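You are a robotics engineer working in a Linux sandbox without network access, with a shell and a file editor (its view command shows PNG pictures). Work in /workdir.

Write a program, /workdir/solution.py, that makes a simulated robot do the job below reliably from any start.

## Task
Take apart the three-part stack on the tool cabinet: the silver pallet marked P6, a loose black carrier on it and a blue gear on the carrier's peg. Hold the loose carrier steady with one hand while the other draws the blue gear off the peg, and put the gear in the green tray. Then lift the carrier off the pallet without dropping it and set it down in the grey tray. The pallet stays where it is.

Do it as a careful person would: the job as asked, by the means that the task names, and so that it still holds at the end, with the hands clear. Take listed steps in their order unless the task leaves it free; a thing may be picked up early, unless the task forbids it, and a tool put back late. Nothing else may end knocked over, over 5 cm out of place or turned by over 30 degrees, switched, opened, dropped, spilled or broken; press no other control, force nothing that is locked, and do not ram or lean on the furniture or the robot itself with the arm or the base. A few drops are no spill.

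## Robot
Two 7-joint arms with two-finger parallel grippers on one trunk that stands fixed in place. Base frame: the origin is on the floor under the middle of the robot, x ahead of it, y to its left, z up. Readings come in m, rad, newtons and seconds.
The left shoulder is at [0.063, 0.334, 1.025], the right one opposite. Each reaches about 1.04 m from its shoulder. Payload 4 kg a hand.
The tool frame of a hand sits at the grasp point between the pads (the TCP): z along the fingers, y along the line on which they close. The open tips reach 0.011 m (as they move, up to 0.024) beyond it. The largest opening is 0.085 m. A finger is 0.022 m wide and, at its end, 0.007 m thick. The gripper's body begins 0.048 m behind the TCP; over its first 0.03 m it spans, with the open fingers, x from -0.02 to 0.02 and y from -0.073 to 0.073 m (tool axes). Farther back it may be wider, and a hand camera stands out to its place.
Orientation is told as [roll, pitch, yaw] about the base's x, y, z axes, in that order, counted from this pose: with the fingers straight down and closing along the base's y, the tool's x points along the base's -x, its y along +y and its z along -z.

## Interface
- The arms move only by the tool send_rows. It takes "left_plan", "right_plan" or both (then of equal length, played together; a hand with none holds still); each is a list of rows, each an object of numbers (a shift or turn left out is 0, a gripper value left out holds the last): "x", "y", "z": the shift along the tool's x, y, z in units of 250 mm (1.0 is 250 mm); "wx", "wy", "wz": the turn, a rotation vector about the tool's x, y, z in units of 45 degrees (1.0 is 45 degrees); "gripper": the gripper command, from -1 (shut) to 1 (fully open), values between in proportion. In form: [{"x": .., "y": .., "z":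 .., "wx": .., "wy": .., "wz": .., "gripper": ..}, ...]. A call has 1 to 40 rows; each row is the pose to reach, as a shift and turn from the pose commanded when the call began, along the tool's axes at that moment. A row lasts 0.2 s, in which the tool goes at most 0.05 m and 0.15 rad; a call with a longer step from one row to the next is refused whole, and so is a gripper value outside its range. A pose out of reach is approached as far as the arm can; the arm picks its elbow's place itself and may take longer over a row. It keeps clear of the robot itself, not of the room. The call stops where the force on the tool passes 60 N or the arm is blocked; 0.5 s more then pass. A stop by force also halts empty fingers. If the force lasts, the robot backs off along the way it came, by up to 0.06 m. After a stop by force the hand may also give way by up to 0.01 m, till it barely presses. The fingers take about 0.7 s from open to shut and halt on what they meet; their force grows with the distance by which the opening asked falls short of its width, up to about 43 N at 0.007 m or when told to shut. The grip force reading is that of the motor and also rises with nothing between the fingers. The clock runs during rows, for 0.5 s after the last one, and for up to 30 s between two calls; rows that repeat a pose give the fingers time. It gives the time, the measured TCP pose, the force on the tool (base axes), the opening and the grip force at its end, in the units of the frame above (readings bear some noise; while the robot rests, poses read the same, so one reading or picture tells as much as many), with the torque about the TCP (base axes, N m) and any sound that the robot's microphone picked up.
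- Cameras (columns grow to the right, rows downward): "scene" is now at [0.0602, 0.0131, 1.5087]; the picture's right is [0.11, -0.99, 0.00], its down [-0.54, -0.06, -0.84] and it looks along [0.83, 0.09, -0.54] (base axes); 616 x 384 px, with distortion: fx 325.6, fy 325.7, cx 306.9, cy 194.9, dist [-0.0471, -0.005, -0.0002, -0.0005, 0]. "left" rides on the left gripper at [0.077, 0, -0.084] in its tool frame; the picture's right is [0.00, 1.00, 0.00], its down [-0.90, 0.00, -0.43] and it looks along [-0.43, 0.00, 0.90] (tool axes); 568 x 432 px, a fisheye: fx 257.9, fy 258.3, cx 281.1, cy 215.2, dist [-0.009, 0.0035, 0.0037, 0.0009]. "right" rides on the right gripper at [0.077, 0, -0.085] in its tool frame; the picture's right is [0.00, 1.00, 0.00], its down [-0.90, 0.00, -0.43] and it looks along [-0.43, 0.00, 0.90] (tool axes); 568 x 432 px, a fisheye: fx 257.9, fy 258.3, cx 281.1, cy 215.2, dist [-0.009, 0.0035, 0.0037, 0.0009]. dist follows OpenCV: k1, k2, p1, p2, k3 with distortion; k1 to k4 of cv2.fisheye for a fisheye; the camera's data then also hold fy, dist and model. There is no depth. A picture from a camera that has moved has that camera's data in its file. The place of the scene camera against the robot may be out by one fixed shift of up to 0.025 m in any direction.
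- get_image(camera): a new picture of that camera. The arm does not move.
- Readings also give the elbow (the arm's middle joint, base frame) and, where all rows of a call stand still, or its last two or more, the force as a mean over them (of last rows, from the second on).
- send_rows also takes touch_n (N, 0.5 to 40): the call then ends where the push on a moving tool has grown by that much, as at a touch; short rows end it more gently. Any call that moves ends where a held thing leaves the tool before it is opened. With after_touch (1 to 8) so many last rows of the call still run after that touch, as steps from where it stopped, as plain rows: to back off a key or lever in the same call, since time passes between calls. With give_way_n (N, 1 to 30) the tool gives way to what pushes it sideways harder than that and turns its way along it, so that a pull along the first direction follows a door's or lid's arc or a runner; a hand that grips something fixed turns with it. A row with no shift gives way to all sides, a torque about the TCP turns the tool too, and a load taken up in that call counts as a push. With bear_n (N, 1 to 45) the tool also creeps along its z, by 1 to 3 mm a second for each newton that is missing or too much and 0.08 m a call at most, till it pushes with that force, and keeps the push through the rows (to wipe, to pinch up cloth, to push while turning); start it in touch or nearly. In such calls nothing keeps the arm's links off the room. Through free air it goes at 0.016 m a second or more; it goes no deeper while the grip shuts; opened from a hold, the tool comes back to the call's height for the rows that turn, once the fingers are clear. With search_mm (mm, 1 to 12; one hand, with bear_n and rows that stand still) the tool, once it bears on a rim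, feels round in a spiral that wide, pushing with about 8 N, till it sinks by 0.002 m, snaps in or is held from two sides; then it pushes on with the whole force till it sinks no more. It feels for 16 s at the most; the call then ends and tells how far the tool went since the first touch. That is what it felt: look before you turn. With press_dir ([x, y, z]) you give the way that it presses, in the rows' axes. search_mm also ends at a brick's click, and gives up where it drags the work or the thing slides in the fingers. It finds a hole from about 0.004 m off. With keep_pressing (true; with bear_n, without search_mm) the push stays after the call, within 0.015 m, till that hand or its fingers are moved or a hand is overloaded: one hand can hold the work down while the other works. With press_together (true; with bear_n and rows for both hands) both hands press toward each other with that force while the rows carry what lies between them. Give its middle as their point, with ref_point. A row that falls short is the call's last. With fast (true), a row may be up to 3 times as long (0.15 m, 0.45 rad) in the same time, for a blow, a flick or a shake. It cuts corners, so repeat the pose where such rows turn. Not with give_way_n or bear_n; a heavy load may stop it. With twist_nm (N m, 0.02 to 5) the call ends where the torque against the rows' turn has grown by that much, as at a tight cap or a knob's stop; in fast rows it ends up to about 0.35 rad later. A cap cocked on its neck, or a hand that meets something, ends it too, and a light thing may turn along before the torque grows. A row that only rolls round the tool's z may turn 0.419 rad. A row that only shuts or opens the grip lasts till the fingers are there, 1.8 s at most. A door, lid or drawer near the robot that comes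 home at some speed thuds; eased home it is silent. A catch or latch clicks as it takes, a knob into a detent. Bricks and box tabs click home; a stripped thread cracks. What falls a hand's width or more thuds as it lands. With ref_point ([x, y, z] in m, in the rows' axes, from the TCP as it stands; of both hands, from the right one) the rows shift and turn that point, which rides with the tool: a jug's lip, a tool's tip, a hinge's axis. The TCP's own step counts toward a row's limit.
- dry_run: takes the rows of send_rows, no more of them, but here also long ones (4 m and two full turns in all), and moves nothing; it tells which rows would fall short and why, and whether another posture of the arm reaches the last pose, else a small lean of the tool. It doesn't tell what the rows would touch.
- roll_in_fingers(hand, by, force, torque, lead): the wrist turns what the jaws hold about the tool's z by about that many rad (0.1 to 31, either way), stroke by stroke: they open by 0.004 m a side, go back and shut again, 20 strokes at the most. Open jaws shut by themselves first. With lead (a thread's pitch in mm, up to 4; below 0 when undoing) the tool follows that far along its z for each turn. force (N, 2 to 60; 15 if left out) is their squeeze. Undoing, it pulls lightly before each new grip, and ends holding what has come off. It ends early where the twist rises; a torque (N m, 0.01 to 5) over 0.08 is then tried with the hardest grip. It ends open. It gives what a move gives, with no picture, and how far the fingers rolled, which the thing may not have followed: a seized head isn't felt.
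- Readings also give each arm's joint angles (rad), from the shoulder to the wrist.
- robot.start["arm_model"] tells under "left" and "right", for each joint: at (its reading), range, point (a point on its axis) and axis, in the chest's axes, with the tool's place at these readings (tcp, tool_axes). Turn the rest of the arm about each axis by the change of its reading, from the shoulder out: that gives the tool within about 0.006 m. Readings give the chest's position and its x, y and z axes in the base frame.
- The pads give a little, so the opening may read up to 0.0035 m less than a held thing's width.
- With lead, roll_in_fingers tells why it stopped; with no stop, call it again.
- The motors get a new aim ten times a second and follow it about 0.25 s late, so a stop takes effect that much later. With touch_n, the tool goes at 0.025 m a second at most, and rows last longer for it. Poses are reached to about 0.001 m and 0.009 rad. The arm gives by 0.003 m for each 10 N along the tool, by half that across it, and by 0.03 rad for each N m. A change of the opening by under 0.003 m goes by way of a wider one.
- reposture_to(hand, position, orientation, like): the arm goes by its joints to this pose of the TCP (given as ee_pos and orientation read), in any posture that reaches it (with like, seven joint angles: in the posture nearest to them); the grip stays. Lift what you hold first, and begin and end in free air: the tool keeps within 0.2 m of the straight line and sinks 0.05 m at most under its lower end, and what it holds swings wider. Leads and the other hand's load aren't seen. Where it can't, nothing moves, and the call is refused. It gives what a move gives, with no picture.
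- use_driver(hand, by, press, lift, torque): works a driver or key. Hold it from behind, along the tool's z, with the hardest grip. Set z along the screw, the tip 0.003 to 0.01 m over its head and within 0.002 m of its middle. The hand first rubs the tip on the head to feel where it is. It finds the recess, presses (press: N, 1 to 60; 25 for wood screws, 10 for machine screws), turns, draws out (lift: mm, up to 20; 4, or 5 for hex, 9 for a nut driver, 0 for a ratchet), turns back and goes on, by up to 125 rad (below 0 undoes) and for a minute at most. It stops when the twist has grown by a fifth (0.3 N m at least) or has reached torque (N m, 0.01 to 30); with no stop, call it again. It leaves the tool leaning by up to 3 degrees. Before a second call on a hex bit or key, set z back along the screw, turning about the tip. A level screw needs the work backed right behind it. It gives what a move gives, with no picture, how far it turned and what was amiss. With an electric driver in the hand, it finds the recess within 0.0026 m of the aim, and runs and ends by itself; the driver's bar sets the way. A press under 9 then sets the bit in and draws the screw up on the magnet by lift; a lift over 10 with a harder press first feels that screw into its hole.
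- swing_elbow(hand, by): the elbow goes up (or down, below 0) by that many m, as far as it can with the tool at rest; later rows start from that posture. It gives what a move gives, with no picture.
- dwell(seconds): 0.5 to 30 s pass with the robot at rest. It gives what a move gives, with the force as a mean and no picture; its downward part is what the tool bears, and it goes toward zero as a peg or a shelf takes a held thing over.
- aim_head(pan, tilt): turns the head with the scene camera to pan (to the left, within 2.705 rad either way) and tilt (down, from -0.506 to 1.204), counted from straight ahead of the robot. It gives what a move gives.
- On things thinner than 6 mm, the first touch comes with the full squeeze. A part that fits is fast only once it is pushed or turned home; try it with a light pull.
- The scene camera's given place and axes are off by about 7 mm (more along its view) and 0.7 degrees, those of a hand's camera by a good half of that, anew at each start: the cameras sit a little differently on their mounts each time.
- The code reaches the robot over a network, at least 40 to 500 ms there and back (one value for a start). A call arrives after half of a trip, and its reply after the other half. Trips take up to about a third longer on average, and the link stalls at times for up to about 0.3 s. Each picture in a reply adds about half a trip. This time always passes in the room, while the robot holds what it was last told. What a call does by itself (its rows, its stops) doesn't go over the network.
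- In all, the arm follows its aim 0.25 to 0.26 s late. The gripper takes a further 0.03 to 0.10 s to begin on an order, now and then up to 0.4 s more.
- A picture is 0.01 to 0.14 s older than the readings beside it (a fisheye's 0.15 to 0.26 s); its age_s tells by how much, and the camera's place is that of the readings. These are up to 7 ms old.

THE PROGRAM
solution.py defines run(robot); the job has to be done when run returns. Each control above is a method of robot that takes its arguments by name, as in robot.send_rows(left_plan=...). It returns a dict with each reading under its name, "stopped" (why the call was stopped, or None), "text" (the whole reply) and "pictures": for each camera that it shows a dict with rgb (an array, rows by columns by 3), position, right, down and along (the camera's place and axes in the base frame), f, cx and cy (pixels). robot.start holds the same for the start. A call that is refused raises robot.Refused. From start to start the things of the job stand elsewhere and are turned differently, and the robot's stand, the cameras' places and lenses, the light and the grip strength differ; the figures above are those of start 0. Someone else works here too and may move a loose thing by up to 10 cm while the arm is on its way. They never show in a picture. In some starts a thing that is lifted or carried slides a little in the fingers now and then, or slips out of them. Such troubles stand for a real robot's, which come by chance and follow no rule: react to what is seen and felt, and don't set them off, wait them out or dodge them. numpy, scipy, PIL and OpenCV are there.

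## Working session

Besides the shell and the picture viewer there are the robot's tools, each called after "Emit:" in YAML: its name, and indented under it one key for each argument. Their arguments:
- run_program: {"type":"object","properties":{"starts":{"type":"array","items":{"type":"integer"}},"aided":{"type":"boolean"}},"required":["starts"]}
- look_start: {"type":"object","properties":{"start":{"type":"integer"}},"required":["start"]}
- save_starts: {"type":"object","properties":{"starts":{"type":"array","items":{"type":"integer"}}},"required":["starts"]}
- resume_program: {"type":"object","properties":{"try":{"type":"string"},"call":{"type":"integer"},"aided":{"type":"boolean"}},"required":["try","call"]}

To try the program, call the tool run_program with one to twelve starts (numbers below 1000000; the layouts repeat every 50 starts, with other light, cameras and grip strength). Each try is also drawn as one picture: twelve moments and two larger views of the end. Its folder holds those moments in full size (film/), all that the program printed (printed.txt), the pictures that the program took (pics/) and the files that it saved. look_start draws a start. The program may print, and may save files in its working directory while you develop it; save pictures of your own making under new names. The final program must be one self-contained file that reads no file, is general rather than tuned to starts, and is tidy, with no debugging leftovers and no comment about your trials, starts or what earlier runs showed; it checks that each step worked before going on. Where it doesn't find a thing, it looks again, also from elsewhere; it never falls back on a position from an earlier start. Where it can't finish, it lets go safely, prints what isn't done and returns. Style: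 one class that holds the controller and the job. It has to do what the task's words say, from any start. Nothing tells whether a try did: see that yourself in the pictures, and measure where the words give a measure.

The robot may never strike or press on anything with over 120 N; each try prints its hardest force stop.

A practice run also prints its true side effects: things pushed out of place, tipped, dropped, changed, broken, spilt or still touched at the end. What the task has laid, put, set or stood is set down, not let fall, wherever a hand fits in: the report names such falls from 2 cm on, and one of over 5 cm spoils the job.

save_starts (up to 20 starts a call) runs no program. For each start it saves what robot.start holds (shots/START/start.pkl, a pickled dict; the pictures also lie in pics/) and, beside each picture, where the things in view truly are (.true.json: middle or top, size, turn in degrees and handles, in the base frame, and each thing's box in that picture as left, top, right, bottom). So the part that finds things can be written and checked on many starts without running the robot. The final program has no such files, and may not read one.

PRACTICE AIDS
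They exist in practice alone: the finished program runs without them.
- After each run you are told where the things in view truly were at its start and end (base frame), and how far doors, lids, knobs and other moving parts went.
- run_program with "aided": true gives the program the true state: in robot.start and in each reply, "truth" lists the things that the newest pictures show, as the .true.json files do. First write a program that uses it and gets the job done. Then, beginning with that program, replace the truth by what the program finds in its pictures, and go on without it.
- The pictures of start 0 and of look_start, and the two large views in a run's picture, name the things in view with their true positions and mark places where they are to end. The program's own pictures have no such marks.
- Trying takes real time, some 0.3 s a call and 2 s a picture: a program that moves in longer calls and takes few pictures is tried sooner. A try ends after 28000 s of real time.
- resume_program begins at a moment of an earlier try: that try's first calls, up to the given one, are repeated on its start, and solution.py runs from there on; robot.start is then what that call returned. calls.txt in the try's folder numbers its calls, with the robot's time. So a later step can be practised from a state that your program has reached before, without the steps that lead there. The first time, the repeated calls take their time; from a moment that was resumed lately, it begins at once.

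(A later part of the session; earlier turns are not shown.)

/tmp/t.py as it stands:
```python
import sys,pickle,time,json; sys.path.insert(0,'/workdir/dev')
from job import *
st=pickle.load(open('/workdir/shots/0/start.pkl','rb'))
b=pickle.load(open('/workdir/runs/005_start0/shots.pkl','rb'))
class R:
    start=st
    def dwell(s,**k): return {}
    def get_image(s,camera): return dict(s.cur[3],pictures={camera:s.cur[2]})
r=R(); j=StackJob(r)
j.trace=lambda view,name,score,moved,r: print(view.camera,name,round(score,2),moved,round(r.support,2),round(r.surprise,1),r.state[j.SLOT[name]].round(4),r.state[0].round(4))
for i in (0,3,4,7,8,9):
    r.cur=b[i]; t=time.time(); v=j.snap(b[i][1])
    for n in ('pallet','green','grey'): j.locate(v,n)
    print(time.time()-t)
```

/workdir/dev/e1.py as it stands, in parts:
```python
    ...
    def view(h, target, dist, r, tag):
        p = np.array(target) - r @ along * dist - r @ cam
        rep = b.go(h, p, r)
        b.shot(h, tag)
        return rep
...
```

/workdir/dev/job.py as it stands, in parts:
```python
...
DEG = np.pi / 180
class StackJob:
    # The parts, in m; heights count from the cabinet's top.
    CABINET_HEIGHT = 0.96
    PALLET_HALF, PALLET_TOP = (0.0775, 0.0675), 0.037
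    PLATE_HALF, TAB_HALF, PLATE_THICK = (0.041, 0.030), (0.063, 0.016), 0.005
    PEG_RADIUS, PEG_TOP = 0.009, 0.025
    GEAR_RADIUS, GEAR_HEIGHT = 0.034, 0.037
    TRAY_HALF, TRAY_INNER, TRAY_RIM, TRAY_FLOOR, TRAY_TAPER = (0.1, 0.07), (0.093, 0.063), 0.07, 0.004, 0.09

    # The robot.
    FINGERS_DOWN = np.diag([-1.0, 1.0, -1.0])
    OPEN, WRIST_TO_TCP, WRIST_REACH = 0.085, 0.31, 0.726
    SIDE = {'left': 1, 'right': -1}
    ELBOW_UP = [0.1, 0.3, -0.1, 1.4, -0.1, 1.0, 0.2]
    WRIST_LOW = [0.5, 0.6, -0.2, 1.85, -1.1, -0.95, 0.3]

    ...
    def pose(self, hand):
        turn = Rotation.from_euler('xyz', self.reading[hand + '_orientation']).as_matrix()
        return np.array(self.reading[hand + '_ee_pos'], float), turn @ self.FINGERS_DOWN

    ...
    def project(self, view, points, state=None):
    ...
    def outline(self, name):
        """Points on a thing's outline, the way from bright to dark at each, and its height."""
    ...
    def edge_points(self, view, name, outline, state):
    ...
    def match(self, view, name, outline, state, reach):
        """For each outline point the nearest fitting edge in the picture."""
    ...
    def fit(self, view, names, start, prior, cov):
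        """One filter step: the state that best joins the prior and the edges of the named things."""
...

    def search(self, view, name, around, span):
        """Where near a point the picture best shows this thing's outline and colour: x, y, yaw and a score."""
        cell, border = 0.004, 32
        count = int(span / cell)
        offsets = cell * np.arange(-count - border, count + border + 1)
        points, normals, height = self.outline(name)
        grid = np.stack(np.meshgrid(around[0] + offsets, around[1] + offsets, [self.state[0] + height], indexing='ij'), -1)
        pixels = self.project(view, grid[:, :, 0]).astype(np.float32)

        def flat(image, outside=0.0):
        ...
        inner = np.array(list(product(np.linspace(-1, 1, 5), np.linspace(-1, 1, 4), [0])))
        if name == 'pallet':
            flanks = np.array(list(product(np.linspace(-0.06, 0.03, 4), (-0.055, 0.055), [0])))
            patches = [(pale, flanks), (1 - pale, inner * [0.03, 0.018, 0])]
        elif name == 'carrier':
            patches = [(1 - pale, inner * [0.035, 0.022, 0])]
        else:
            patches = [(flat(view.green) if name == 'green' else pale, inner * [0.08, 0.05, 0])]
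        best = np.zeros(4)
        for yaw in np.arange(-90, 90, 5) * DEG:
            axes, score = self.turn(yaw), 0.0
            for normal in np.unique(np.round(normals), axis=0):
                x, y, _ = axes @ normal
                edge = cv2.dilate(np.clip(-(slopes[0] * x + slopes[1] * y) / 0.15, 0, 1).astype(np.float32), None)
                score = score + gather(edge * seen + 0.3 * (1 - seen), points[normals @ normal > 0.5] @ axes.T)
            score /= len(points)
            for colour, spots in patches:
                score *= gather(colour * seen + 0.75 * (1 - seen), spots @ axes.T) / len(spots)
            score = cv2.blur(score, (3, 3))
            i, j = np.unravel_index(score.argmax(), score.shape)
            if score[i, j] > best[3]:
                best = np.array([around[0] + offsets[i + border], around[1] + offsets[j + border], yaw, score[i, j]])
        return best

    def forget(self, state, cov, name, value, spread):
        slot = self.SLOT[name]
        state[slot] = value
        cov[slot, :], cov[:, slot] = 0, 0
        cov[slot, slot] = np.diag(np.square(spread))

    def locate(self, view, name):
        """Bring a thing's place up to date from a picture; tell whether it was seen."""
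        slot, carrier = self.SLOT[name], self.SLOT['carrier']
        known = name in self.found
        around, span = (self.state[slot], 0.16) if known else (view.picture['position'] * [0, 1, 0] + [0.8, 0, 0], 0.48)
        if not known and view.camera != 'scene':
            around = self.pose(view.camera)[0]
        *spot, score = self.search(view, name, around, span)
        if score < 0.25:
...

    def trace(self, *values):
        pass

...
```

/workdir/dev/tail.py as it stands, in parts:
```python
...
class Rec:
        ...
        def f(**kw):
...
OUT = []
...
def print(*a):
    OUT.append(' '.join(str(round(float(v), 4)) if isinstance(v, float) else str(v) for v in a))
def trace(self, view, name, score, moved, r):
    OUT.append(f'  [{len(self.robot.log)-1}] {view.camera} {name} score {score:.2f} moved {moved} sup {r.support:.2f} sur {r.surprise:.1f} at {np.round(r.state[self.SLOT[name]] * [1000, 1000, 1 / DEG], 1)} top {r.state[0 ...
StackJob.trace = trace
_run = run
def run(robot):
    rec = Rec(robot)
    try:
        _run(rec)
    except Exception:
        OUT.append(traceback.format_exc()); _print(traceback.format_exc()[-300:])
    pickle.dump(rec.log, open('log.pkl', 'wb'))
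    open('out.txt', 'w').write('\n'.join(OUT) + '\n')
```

View /tmp/m.png

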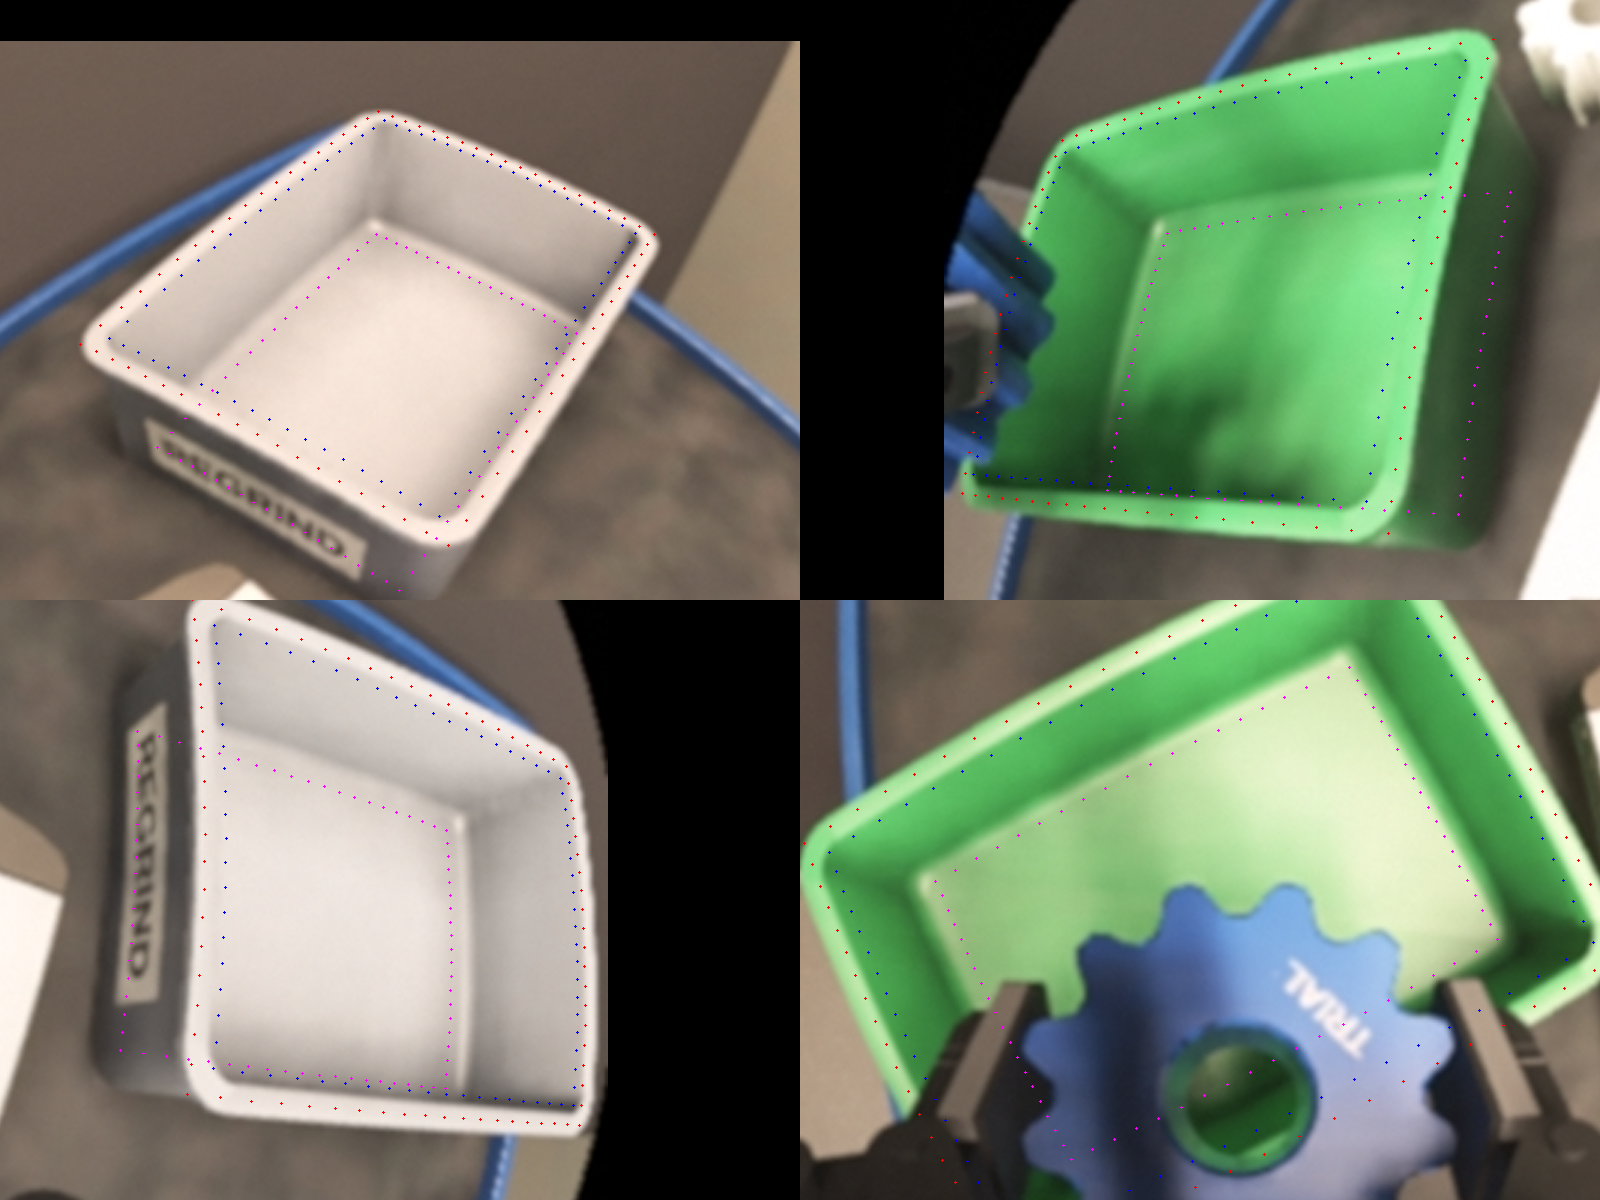

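```bash
cd /workdir; python3 - <<'E'
s=open('dev/job.py').read()
s=s.replace("(0.1, 0.07), (0.093, 0.063), 0.07, 0.004, 0.09","(0.103, 0.073), (0.096, 0.066), 0.07, 0.004, 0.04")
s=s.replace('''    def search(self, view, name, around, span):
        """Where near a point the picture best shows this thing's outline and colour: x, y, yaw and a score."""''','''    def search(self, view, name, around, span, yaws):
        """The places (x, y, yaw) near a point where the picture best shows this thing's outline and colour."""''')
s=s.replace('''        best = np.zeros(4)
        for yaw in np.arange(-90, 90, 5) * DEG:''','''        peaks = []
        for yaw in yaws:''')
a=s.index("            if score[i, j] > best[3]:"); b=s.index("    def forget(")
s=s[:a]+'''            peaks.append((score[i, j], np.array([around[0] + offsets[i + border], around[1] + offsets[j + border], yaw])))
        spots = []
        for score, spot in sorted(peaks, key=lambda peak: -peak[0]):
            if score > 0.25 and all(np.linalg.norm(spot[:2] - other[:2]) > 0.03 or abs(np.sin(spot[2] - other[2])) > 0.3
                                    for other in spots):
                spots.append(spot)
        return spots[:3]

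'''+s[b:]
a=s.index("    def locate("); b=s.index("    def trace(")
s=s[:a]+'''    def fit_at(self, view, name, spot, anew):
        """Fit a thing from this place on, as the one last seen or as one that stands anew."""
        slot, carrier = self.SLOT[name], self.SLOT['carrier']
        prior, cov, names = self.state.copy(), self.cov.copy(), [name]
        if anew:
            self.forget(prior, cov, name, spot, self.UNKNOWN)
        if name == 'pallet' and self.carrier_rest == self.PALLET_TOP:
            names.append('carrier')
            prior[carrier], cov[carrier, :] = prior[slot], cov[slot, :]
            cov[:, carrier] = cov[:, slot]
            cov[carrier, carrier] += np.diag(np.square([0.002, 0.002, 0.03]))
        start = prior.copy()
        for key in names:
            start[self.SLOT[key]] = spot
        result = self.fit(view, names, start, prior, cov)
        self.trace(view, name, anew, result)
        return result

    def locate(self, view, name):
        """Bring a thing's place up to date from a picture; tell whether it was seen."""
        slot, result = self.SLOT[name], None
        if name in self.found:
            around, span = self.state[slot], 0.16
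            doubt = np.sqrt(np.trace(self.cov[slot, slot][:2, :2]))
            for spot in self.search(view, name, around, 0.016 + 2 * doubt, around[2] + np.array([-4, 0, 4]) * DEG)[:1]:
                result = self.fit_at(view, name, spot, False)
        elif view.camera == 'scene':
            around, span = np.array([0.8, 0.0, 0.0]), 0.48
        else:
            around, span = self.pose(view.camera)[0] * [1, 1, 0], 0.3
        if result is None or result.support < 0.6 or result.surprise > 30:
            spots = self.search(view, name, around, span, np.arange(-90, 90, 5) * DEG)
            result = max((self.fit_at(view, name, spot, True) for spot in spots), key=lambda fit: fit.support, default=None)
            if result is None or result.support < 0.7 or result.surprise > 30:
                return False
        self.state, self.cov = result.state, result.cov
        self.forget(self.state, self.cov, 'shake', 0.0, self.SHAKE)
        self.found.add(name)
        return True

'''+s[b:]
open('dev/job.py','w').write(s)
s=open('dev/tail.py').read()
s=s.replace("name, score, moved, r)","name, moved, r)").replace(" score {score:.2f}","")
open('dev/tail.py','w').write(s)
E
sed -i 's/view,name,score,moved,r: print(view.camera,name,round(score,2),/view,name,moved,r: print(view.camera,name,/' /tmp/t.py; python3 /tmp/t.py; cat dev/job.py dev/tail.py > solution.py
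```

```text
scene pallet True 1.0 0.7 [ 0.7236 -0.0442 -0.0056] 0.9598
scene pallet True 0.22 0.5 [ 0.719  -0.0461 -0.3561] 0.9606
scene pallet True 0.27 0.3 [ 0.7524 -0.0466  0.3052] 0.9598
scene green True 0.87 1.6 [ 0.7524  0.1612 -1.2708] 0.9599
scene green True 0.6 0.0 [0.726  0.1879 0.2907] 0.9597
scene green True 0.31 0.1 [0.7671 0.1639 1.5779] 0.9597
scene grey True 1.0 0.9 [ 0.8318 -0.2336 -1.4018] 0.9598
scene grey True 0.32 0.1 [ 0.8359 -0.2369  1.5149] 0.9599
scene grey True 0.68 0.3 [ 0.8003 -0.2107  0.1492] 0.9597
1.7492713928222656
right pallet False 0.99 1.8 [ 0.7128 -0.0477  0.0057] 0.9611
right green False 0.94 0.9 [ 0.7455  0.16   -1.2596] 0.961
right grey False 1.0 5.3 [ 0.8292 -0.2345 -1.3924] 0.9613
0.30240392684936523
right pallet False 0.97 5.2 [ 0.7121 -0.0469  0.0041] 0.9607
right green False 0.98 1.2 [ 0.7458  0.1612 -1.2627] 0.9608
right grey False 1.0 0.7 [ 0.83   -0.2348 -1.3937] 0.9609
0.2815558910369873
left pallet False 1.0 4.1 [ 0.7169 -0.0497  0.0039] 0.9599
left green False 0.89 0.2 [ 0.7503  0.1585 -1.2614] 0.96
left grey False 1.0 3.1 [ 0.8345 -0.2369 -1.3912] 0.9597
0.24380111694335938
left pallet False 1.0 2.1 [ 0.7184 -0.0517  0.0039] 0.9585
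left green False 0.98 1.3 [ 0.7526  0.1566 -1.2633] 0.9585
left grey False 1.0 2.0 [ 0.8364 -0.2397 -1.3935] 0.9585
0.25127553939819336
left pallet False 0.85 3.9 [ 0.7182 -0.0515  0.004 ] 0.9585
left green False 0.48 0.2 [ 0.7524  0.1566 -1.2629] 0.9584
left green True 0.48 0.0 [0.7332 0.1186 0.3053] 0.9585
left green True 0.14 0.0 [0.7579 0.07   1.2246] 0.9585
left green True 0.44 0.0 [ 0.764   0.1209 -1.2606] 0.9585
left grey False 1.0 1.9 [ 0.8371 -0.239  -1.3911] 0.9585
0.4390091896057129
```

Emit:
run_program:
  starts: [0]
  aided: true

```text
start 0: the program ran to its end; ended at 149 s after 76 calls; force stops 0; side effects: none; picture: runs/007_start0/film.png
truly, at the start (base frame, m): gear carrier middle [0.717, -0.05, 1.01], turned 0.0 degrees; 12-tooth trial gear middle [0.717, -0.05, 1.02], turned 0.0 degrees; conveyor pallet middle [0.717, -0.05, 0.989], turned 0.0 degrees
truly, at the end (base frame, m): gear carrier middle [0.837, -0.238, 0.976], turned -49.0 degrees; 12-tooth trial gear middle [0.756, 0.158, 0.982], turned 54.0 degrees; good tray top [0.752, 0.159, 0.964], turned -73.0 degrees; regrind tray top [0.836, -0.24, 0.964], turned -170.0 degrees; passed-parts tray middle [0.752, 0.159, 0.995], turned -73.0 degrees; regrind tray middle [0.836, -0.24, 0.995], turned -170.0 degrees; conveyor pallet middle [0.717, -0.05, 0.989], turned 0.0 degrees
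truly, parts that move: top tool cabinet drawer slides from 0 (shut) to 375 (open) mm: 0 at the start, 0 to 0 on the way, 0 at the end; second tool cabinet drawer slides from 0 (shut) to 375 (open) mm: 0 at the start, 0 to 0 on the way, 0 at the end; third tool cabinet drawer slides from 0 (shut) to 375 (open) mm: 0 at the start, 0 to 0 on the way, 0 at the end
```

```bash
cd /workdir; d=$(ls -d runs/*| tail -1); cat $d/out.txt
```

```text
  [6] scene pallet moved True sup 0.96 sur 0.7 at [ 7.241e+02 -4.320e+01 -1.000e-01] top 959.9
  [6] scene pallet moved True sup 0.24 sur 0.0 at [743.6 -48.5 -20.2] top 960.1
  [6] scene pallet moved True sup 0.28 sur 0.1 at [738.5 -41.2  17.2] top 960.3
  [6] scene green moved True sup 0.88 sur 1.8 at [752.6 161.7 -72.1] top 959.8
  [6] scene green moved True sup 0.60 sur 0.2 at [723.6 186.1  17.5] top 959.8
  [6] scene green moved True sup 0.31 sur 0.0 at [776.6 162.7  87. ] top 959.9
  [6] scene grey moved True sup 1.00 sur 1.2 at [ 831.9 -233.4  -80.6] top 959.7
  [6] scene grey moved True sup 0.26 sur 0.1 at [ 839.2 -238.8   85.8] top 959.8
  [6] scene grey moved True sup 0.66 sur 0.2 at [ 803.8 -212.4   10.2] top 959.7
  [9] right pallet moved False sup 1.00 sur 1.1 at [ 7.139e+02 -4.730e+01  4.000e-01] top 960.9
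  [9] right green moved False sup 0.96 sur 1.1 at [746.1 160.  -72.1] top 960.8
  [9] right grey moved False sup 0.92 sur 3.3 at [ 834.  -235.4  -79.8] top 960.9
  [12] right pallet moved False sup 1.00 sur 1.1 at [ 7.155e+02 -5.010e+01  3.000e-01] top 961.1
  [12] right green moved False sup 1.00 sur 4.4 at [748.6 157.5 -72.2] top 961.2
  [12] right grey moved False sup 0.83 sur 3.1 at [ 834.4 -238.5  -80. ] top 961.5
  [16] right pallet moved False sup 1.00 sur 1.4 at [ 7.182e+02 -4.870e+01  1.000e-01] top 958.4
  [19] right pallet moved False sup 0.98 sur 0.2 at [ 7.18e+02 -4.88e+01  1.00e-01] top 958.6
  [21 45.3] send_rows stopped in row 11 (right hand): the force on the tool changed by as much as was asked; the commanded pose now lies on the row's line, as far along as the tool got
tab touch 0.0059
tab width 0.0319
  [26] left pallet moved False sup 0.52 sur 12.8 at [ 7.186e+02 -4.880e+01  1.000e-01] top 958.2
  [26] left pallet moved True sup 0.39 sur 0.6 at [ 6.35e+02 -5.12e+01  1.00e-01] top 958.5
  [26] left pallet moved True sup 0.17 sur 0.3 at [606.  -28.7  75.5] top 958.6
  [26] left pallet moved True sup 0.20 sur 0.6 at [615.   21.6  88.1] top 958.5
  [29] left pallet moved False sup 1.00 sur 2.4 at [ 7.182e+02 -4.880e+01  2.000e-01] top 958.5
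gear pick 26.0 0.0243 0.0
gear feel 0.0
gear width 0.0671
  [37] left green moved False sup 0.79 sur 3.3 at [752.4 159.2 -72.4] top 958.6
  [40] left green moved False sup 0.81 sur 0.4 at [752.4 159.2 -72.4] top 958.6
drop green 0.0242 0.0
  [42 83.8] send_rows stopped in row 27 (left hand): the force on the tool changed by as much as was asked; the commanded pose now lies on the row's line, as far along as the tool got
floor 0.0054
  [46] left green moved False sup 0.83 sur 0.3 at [752.4 159.3 -72.5] top 958.6
  [54] right pallet moved True sup 0.14 sur 0.2 at [591.1 -85.3 -82.2] top 958.6
  [54] right pallet moved True sup 0.13 sur 0.2 at [584.2 -62.1 -60.8] top 958.6
  [54] right pallet moved True sup 0.09 sur 0.0 at [730.5  46.9 -13.1] top 958.6
  [54] right grey moved False sup 0.88 sur 4.0 at [ 836.5 -237.3  -80. ] top 958.6
carrier pick 47.441 30.0 0.0162 0.0
  [57] right pallet moved False sup 1.00 sur 1.1 at [ 7.177e+02 -4.860e+01  1.000e-01] top 958.8
peg feel 0.0
peg width 0.0177
  [65] right grey moved False sup 0.62 sur 8.7 at [ 838.1 -237.4  -79.8] top 958.3
  [68] right grey moved False sup 0.62 sur 1.5 at [ 838.4 -237.4  -79.7] top 958.2
drop grey 0.0162 0.0
  [70 139.7] send_rows stopped in row 27 (right hand): the force on the tool changed by as much as was asked; the commanded pose now lies on the row's line, as far along as the tool got
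floor 0.0063
  [74] right grey moved False sup 0.58 sur 0.2 at [ 838.4 -237.4  -79.7] top 958.2
  [74] right grey moved True sup 0.66 sur 0.0 at [ 7.787e+02 -3.471e+02  7.000e-01] top 958.2
  [74] right grey moved True sup 0.71 sur 0.0 at [ 839.2 -240.9  -79.7] top 958.2
  [74] right grey moved True sup 0.10 sur 0.0 at [ 818.1 -346.2   80.9] top 958.2
```

```bash
cd /workdir; python3 - <<'E'
s=open('dev/tail.py').read()
s=s.replace("{np.round(r.state[self.SLOT[name]] * [1000, 1000, 1 / DEG], 1)}","{np.round(r.state[self.SLOT[name]] * [1000, 1000, 1 / DEG], 1).tolist()}")
s=s.replace("    OUT.append(f'  [{len(self.robot.log)-1}] {view.camera}","    if r.support > 0.5 or not moved: OUT.append(f'  [{len(self.robot.log)-1}] {view.camera}")
s=s.replace("_run = run","""EV = []
_locate, _snap = StackJob.locate, StackJob.snap
def snap(self, camera):
    view = _snap(self, camera)
    EV.append(('snap', len(self.robot.log) - 1, camera, dict(self.held), self.state.copy()))
    return view
def locate(self, view, name):
    EV.append(('locate', name, self.gear_on_peg, self.carrier_rest))
    ok = _locate(self, view, name)
    if not ok: OUT.append(f'  [{len(self.robot.log)-1}] NOT SEEN {view.camera} {name}')
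    return ok
StackJob.locate, StackJob.snap = locate, snap
_run = run""").replace("pickle.dump(rec.log, open('log.pkl', 'wb'))","pickle.dump((rec.log, EV), open('log.pkl', 'wb'))")
open('dev/tail.py','w').write(s)
E
cat > dev/replay.py <<'E'
import sys,pickle,time; sys.path.insert(0,'/workdir/dev')
from job import *
np.set_printoptions(suppress=True,precision=1,linewidth=160)
def load(run):
    import glob
    d=glob.glob(f'/workdir/runs/{int(run):03d}_*')[0]
    return pickle.load(open(d+'/log.pkl','rb'))
class Mock:
    def __init__(s,log): s.log=log; s.start=log[0][2]; s.i=0
    def dwell(s,**k): return {}
    def get_image(s,camera):
        r={}
        for n,k,rep in s.log[:s.i+1]:
            if isinstance(rep,dict): r.update(rep)
        return r
def truths(log,upto=None):
    T={}
    for n,k,rep in log[:upto]:
        if isinstance(rep,dict):
            for t in rep.get('truth',[]):
                key={'gear carrier':'carrier','12-tooth trial gear':'gear','conveyor pallet':'pallet','good tray':'green','passed-parts tray':'green','regrind tray':'grey'}.get(t['name'])
                if key: T[key]=t
    return T
def draw(j,v,names,k=1.4):
    im=v.picture['rgb'].copy(); im[v.hidden]=im[v.hidden]*0.7+np.array([60,0,0])
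    im=cv2.resize(im,None,fx=k,fy=k,interpolation=cv2.INTER_CUBIC)
    for n in names:
        o=j.outline(n); m=j.match(v,n,o,j.state,2); u=j.project(v,j.edge_points(v,n,o,j.state)[0])
        r=((u-m.edges)*m.across).sum(1)+j.state[j.SLOT[v.camera]][6]
        for q,vis,g,e in zip(u,m.visible,m.good,r):
            cv2.circle(im,tuple(int((a+.5)*k) for a in q),2,(90,90,255) if not vis else (255,0,0) if not g else (0,220,0) if abs(e)<1 else (255,160,0),-1)
    return im
def replay(run,show=(),verbose=False,hook=None):
    log,ev=load(run); r=Mock(log); j=StackJob(r); ims=[]; v=None; res=[]
    j.trace=lambda view,name,moved,f: (res.append((r.i,view.camera,name,moved,f.support,f.surprise)),verbose and print(r.i,view.camera,name,moved,round(f.support,2),round(f.surprise,1),f.state[j.SLOT[name]]*[1e3,1e3,1/DEG],round(f.state[0]*1e3,1)))
    for e in ev+[('snap',None)]:
        if e[0]=='snap':
            if v is not None and hook: hook(j,v,r.i,log)
            if v is not None and r.i in show:
                im=draw(j,v,['pallet','carrier','green','grey']); cv2.putText(im,f'{run}:{r.i}',(5,25),0,0.8,(255,255,0),2); ims.append(im)
            if e[1] is None: break
            r.i=e[1]; j.held=e[3]; v=j.snap(e[2])
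        else:
            j.gear_on_peg,j.carrier_rest=e[2:4]; ok=j.locate(v,e[1])
            if not ok: print('NOT SEEN',run,r.i,v.camera,e[1])
    return j,ims,res,log
def sheet(ims,n=2):
    h=max(i.shape[0] for i in ims); w=max(i.shape[1] for i in ims)
    ims=[np.pad(i,((0,h-i.shape[0]),(0,w-i.shape[1]),(0,0))) for i in ims]
    while len(ims)%n: ims.append(np.zeros_like(ims[0]))
    cv2.imwrite('/tmp/m.png',np.vstack([np.hstack(ims[i:i+n]) for i in range(0,len(ims),n)])[...,::-1])
if __name__=='__main__':
    ims=[]
    for a in sys.argv[1:]:
        run,idx=a.split(':'); ims+=replay(run,[int(i) for i in idx.split(',')])[1]
    sheet(ims)
E
cat dev/job.py dev/tail.py > solution.py
```

```text
(no output)
```

Emit:
run_program:
  starts: [0,2,4,22,27,21]
  aided: true

```text
start 0: the program ran to its end; ended at 147 s after 76 calls; force stops 0; side effects: none; picture: runs/008_start0/film.png
truly, at the start (base frame, m): gear carrier middle [0.717, -0.05, 1.01], turned 0.0 degrees; 12-tooth trial gear middle [0.717, -0.05, 1.02], turned 0.0 degrees; conveyor pallet middle [0.717, -0.05, 0.989], turned 0.0 degrees
truly, at the end (base frame, m): gear carrier middle [0.837, -0.237, 0.976], turned -49.0 degrees; 12-tooth trial gear middle [0.757, 0.158, 0.982], turned 55.0 degrees; good tray top [0.752, 0.159, 0.964], turned -73.0 degrees; regrind tray top [0.836, -0.24, 0.964], turned -170.0 degrees; passed-parts tray middle [0.752, 0.159, 0.995], turned -73.0 degrees; regrind tray middle [0.836, -0.24, 0.995], turned -170.0 degrees; conveyor pallet middle [0.717, -0.05, 0.989], turned 0.0 degrees
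truly, parts that move: top tool cabinet drawer slides from 0 (shut) to 375 (open) mm: 0 at the start, 0 to 0 on the way, 0 at the end; second tool cabinet drawer slides from 0 (shut) to 375 (open) mm: 0 at the start, 0 to 0 on the way, 0 at the end; third tool cabinet drawer slides from 0 (shut) to 375 (open) mm: 0 at the start, 0 to 0 on the way, 0 at the end

start 2: the program ran to its end; ended at 158 s after 76 calls; force stops 0; side effects: none; picture: runs/008_start2/film.png
truly, at the start (base frame, m): gear carrier middle [0.817, 0.0, 1.01], turned 0.0 degrees; 12-tooth trial gear middle [0.817, 0.0, 1.02], turned 0.0 degrees; regrind tray top [0.912, -0.203, 0.964], turned 111.0 degrees
truly, at the end (base frame, m): gear carrier middle [0.913, -0.205, 0.976], turned -9.0 degrees; 12-tooth trial gear middle [0.895, 0.196, 0.982], turned 28.0 degrees; good tray top [0.863, 0.204, 0.964], turned 92.0 degrees; regrind tray top [0.912, -0.203, 0.964], turned 111.0 degrees; passed-parts tray middle [0.863, 0.204, 0.995], turned 92.0 degrees
truly, parts that move: top tool cabinet drawer slides from 0 (shut) to 375 (open) mm: 0 at the start, 0 to 0 on the way, 0 at the end; second tool cabinet drawer slides from 0 (shut) to 375 (open) mm: 0 at the start, 0 to 0 on the way, 0 at the end; third tool cabinet drawer slides from 0 (shut) to 375 (open) mm: 0 at the start, 0 to 0 on the way, 0 at the end

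start 4: the program ran to its end; ended at 149 s after 76 calls; force stops 0; side effects: none; picture: runs/008_start4/film.png
truly, at the start (base frame, m): gear carrier middle [0.822, -0.05, 1.01], turned 0.0 degrees; 12-tooth trial gear middle [0.822, -0.05, 1.02], turned 0.0 degrees; good tray top [0.823, 0.142, 0.964], turned -177.0 degrees
truly, at the end (base frame, m): gear carrier middle [0.909, -0.245, 0.976], turned -15.0 degrees; 12-tooth trial gear middle [0.841, 0.124, 0.982], turned 7.0 degrees; good tray top [0.823, 0.142, 0.964], turned -177.0 degrees; regrind tray top [0.908, -0.255, 0.964], turned 83.0 degrees; passed-parts tray middle [0.823, 0.142, 0.995], turned -177.0 degrees
truly, parts that move: top tool cabinet drawer slides from 0 (shut) to 375 (open) mm: 0 at the start, 0 to 0 on the way, 0 at the end; second tool cabinet drawer slides from 0 (shut) to 375 (open) mm: 0 at the start, 0 to 0 on the way, 0 at the end; third tool cabinet drawer slides from 0 (shut) to 375 (open) mm: 0 at the start, 0 to 0 on the way, 0 at the end

start 22: the program ran to its end; ended at 159 s after 76 calls; force stops 0; side effects: none; picture: runs/008_start22/film.png
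truly, at the start (base frame, m): gear carrier middle [0.85, 0.08, 1.01], turned 0.0 degrees; 12-tooth trial gear middle [0.85, 0.08, 1.02], turned 0.0 degrees; good tray top [0.807, 0.277, 0.964], turned 6.0 degrees; regrind tray top [0.839, -0.088, 0.964], turned -93.0 degrees
truly, at the end (base frame, m): gear carrier middle [0.842, -0.071, 0.976], turned -1.0 degrees; 12-tooth trial gear middle [0.823, 0.262, 0.982], turned -7.0 degrees; good tray top [0.807, 0.277, 0.964], turned 6.0 degrees; regrind tray top [0.839, -0.088, 0.964], turned -93.0 degrees; passed-parts tray middle [0.807, 0.277, 0.995], turned 6.0 degrees
truly, parts that move: top tool cabinet drawer slides from 0 (shut) to 375 (open) mm: 0 at the start, 0 to 0 on the way, 0 at the end; second tool cabinet drawer slides from 0 (shut) to 375 (open) mm: 0 at the start, 0 to 0 on the way, 0 at the end; third tool cabinet drawer slides from 0 (shut) to 375 (open) mm: 0 at the start, 0 to 0 on the way, 0 at the end

start 27: the program ran to its end; ended at 152 s after 78 calls; force stops 0; side effects: none; picture: runs/008_start27/film.png
truly, at the start (base frame, m): gear carrier middle [0.777, 0.05, 1.01], turned 0.0 degrees; 12-tooth trial gear middle [0.777, 0.05, 1.02], turned 0.0 degrees; good tray top [0.706, 0.232, 0.964], turned 167.0 degrees; regrind tray top [0.66, -0.131, 0.964], turned -83.0 degrees; regrind tray middle [0.66, -0.131, 0.995], turned -83.0 degrees; passed-parts tray middle [0.706, 0.232, 0.995], turned 167.0 degrees
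truly, at the end (base frame, m): gear carrier middle [0.662, -0.11, 0.976], turned 4.0 degrees; 12-tooth trial gear middle [0.72, 0.241, 0.982], turned 92.0 degrees; good tray top [0.706, 0.232, 0.964], turned 167.0 degrees; regrind tray top [0.66, -0.131, 0.964], turned -83.0 degrees; passed-parts tray middle [0.706, 0.232, 0.995], turned 167.0 degrees; regrind tray middle [0.66, -0.131, 0.995], turned -83.0 degrees
truly, parts that move: top tool cabinet drawer slides from 0 (shut) to 375 (open) mm: 0 at the start, 0 to 0 on the way, 0 at the end; second tool cabinet drawer slides from 0 (shut) to 375 (open) mm: 0 at the start, 0 to 0 on the way, 0 at the end; third tool cabinet drawer slides from 0 (shut) to 375 (open) mm: 0 at the start, 0 to 0 on the way, 0 at the end

start 21: the program ran to its end; ended at 150 s after 76 calls; force stops 0; side effects: good tray was pushed out of place; gear blue is still touched; good tray is still touched; picture: runs/008_start21/film.png
truly, at the start (base frame, m): gear carrier middle [0.828, 0.05, 1.01], turned 0.0 degrees; 12-tooth trial gear middle [0.828, 0.05, 1.02], turned 0.0 degrees; regrind tray top [0.75, -0.155, 0.964], turned -107.0 degrees; regrind tray middle [0.75, -0.155, 0.995], turned -107.0 degrees
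truly, at the end (base frame, m): gear carrier middle [0.77, -0.136, 0.976], turned -13.0 degrees; 12-tooth trial gear middle [0.507, 0.386, 1.182], turned 48.0 degrees; regrind tray top [0.75, -0.155, 0.964], turned -107.0 degrees; passed-parts tray middle [0.467, 0.386, 1.204], turned -2.0 degrees; regrind tray middle [0.75, -0.155, 0.995], turned -107.0 degrees
truly, parts that move: top tool cabinet drawer slides from 0 (shut) to 375 (open) mm: 0 at the start, 0 to 0 on the way, 0 at the end; second tool cabinet drawer slides from 0 (shut) to 375 (open) mm: 0 at the start, 0 to 0 on the way, 0 at the end; third tool cabinet drawer slides from 0 (shut) to 375 (open) mm: 0 at the start, 0 to 0 on the way, 0 at the end
```

```bash
cd /workdir; for d in $(ls -d runs/*| tail -6); do echo $d; grep -v "moved False sup \(1.00\|0.9\|0.8\)" $d/out.txt | grep -v "changed by as much\|scene" | cut -c1-250; done
```

```text
runs/008_start0
  [19] right pallet moved False sup 0.71 sur 0.5 at [718.0, -48.9, 0.1] top 958.6
tab touch 0.0059
tab width 0.0319
  [26] left pallet moved False sup 0.53 sur 13.1 at [718.6, -48.9, 0.1] top 958.2
  [26] NOT SEEN left pallet
gear pick 26.0 0.0243 0.0
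gear feel 0.0
gear width 0.0668
  [37] left green moved False sup 0.77 sur 3.8 at [752.6, 159.1, -72.5] top 958.5
drop green 0.0244 0.0
floor 0.0069
  [54] NOT SEEN right pallet
carrier pick 47.4748 30.0 0.0162 0.0
peg feel 0.0
peg width 0.0181
  [65] right grey moved False sup 0.62 sur 3.9 at [838.0, -237.6, -79.7] top 958.3
  [68] right grey moved False sup 0.62 sur 1.2 at [838.2, -237.6, -79.7] top 958.3
drop grey 0.0162 0.0
floor 0.0056
  [74] right grey moved False sup 0.58 sur 0.7 at [838.4, -237.7, -79.7] top 958.2
  [74] right grey moved True sup 0.66 sur 0.0 at [779.4, -346.5, 0.8] top 958.3
  [74] right grey moved True sup 0.69 sur 0.0 at [839.3, -240.6, -79.9] top 958.3
  [74] NOT SEEN right grey
runs/008_start2
tab touch 0.0065
tab width 0.0321
gear pick 38.0 0.0169 -4.0
gear feel 0.0
gear width 0.067
drop green -0.0005 0.0
floor 0.0053
  [54] NOT SEEN right pallet
carrier pick 23.937 54.0 0.0132 -12.0
  [57] NOT SEEN right pallet
peg feel 0.0
peg width 0.018
  [65] right grey moved False sup 0.62 sur 5.9 at [912.8, -202.0, 21.1] top 958.3
  [68] right grey moved False sup 0.70 sur 2.2 at [913.3, -201.9, 21.1] top 958.2
drop grey 0.0132 -12.0
floor 0.0
  [74] right grey moved False sup 0.69 sur 1.2 at [913.6, -201.9, 21.2] top 958.2
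runs/008_start21
  [9] right grey moved False sup 0.00 sur 0.0 at [747.2, -150.3, -17.3] top 956.0
  [9] NOT SEEN right grey
tab touch 0.0064
tab width 0.032
gear pick 52.0 -0.0054 0.0
gear feel 0.0
gear width 0.067
  [37] left green moved False sup 0.36 sur 2.1 at [930.9, 300.3, 4.0] top 958.2
  [37] NOT SEEN left green
  [40] left green moved False sup 0.24 sur 0.9 at [931.2, 299.9, 3.9] top 958.1
  [40] NOT SEEN left green
drop green -0.0054 0.0
floor 0.0148
  [46] left green moved False sup 0.20 sur 0.0 at [930.4, 299.5, 4.0] top 958.0
  [46] left green moved True sup 0.61 sur 0.1 at [1028.5, 345.8, -86.2] top 958.1
  [46] left green moved True sup 0.55 sur 0.0 at [1006.1, 231.8, 4.0] top 958.1
  [46] NOT SEEN left green
  [54] right grey moved False sup 0.75 sur 0.1 at [752.0, -154.6, -17.2] top 958.1
carrier pick 26.8071 42.0 0.0118 -4.0
peg feel 0.0
peg width 0.0178
drop grey 0.0117 -4.0
floor 0.0
runs/008_start22
  [9] right grey moved False sup 0.08 sur 16.4 at [836.8, -74.2, -2.2] top 959.6
  [9] NOT SEEN right grey
  [19] right pallet moved False sup 0.74 sur 4.8 at [849.8, 80.5, 0.1] top 958.9
tab touch 0.0057
tab width 0.0319
  [26] left pallet moved False sup 0.44 sur 17.2 at [850.3, 80.3, 0.3] top 958.6
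  [26] NOT SEEN left pallet
gear pick 40.0 0.009 -4.0
gear feel 0.0
gear width 0.0669
drop green 0.0088 -4.0
floor 0.0056
  [54] NOT SEEN right pallet
  [54] right grey moved False sup 0.68 sur 0.2 at [841.2, -86.7, -2.6] top 959.0
carrier pick 27.6844 46.0 0.0144 -8.0
  [57] right pallet moved False sup 0.78 sur 5.0 at [849.7, 80.4, 0.1] top 959.0
peg feel 0.0
peg width 0.0177
drop grey 0.0145 -8.0
floor 0.0
runs/008_start27
  [11] right grey moved False sup 0.76 sur 0.8 at [661.1, -133.3, 6.6] top 958.2
  [14] right grey moved False sup 0.68 sur 0.1 at [661.5, -131.4, 6.7] top 958.7
tab touch 0.0066
tab width 0.032
  [28] NOT SEEN left pallet
gear pick 28.0 0.0137 0.0
gear feel 0.0
gear width 0.0668
drop green 0.014 0.0
floor 0.0056
  [56] NOT SEEN right pallet
  [56] right grey moved False sup 0.56 sur 0.0 at [660.7, -129.9, 6.3] top 958.3
  [56] NOT SEEN right grey
carrier pick 40.2612 34.0 0.0114 0.0
peg feel 0.0
peg width 0.0182
drop grey 0.0113 0.0
floor 0.0052
runs/008_start4
tab touch 0.0058
tab width 0.032
  [29] NOT SEEN left pallet
gear pick 44.0 0.0058 -8.0
gear feel 0.0
gear width 0.0667
drop green 0.0029 -8.0
floor 0.0047
  [54] NOT SEEN right pallet
carrier pick 20.4669 46.0 0.0138 -8.0
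peg feel 0.0
peg width 0.0178
  [65] right grey moved False sup 0.73 sur 3.2 at [908.2, -253.9, -7.0] top 958.6
  [68] right grey moved False sup 0.73 sur 3.0 at [908.6, -254.0, -6.9] top 958.6
drop grey 0.0139 -8.0
floor 0.0
  [74] right grey moved False sup 0.74 sur 1.1 at [908.8, -254.1, -6.9] top 958.6
```

```bash
cd /workdir; sed -i "s/d=glob.glob(f'\/workdir\/runs\/{int(run):03d}_\*')\[0\]/d='\/workdir\/runs\/%03d_start%s'%(int(run.split('_')[0]),run.split('_')[1])/" dev/replay.py; python3 dev/replay.py 8_0:26,54,68 8_21:40,46 8_4:29 >/dev/null
```

```text
(no output)
```

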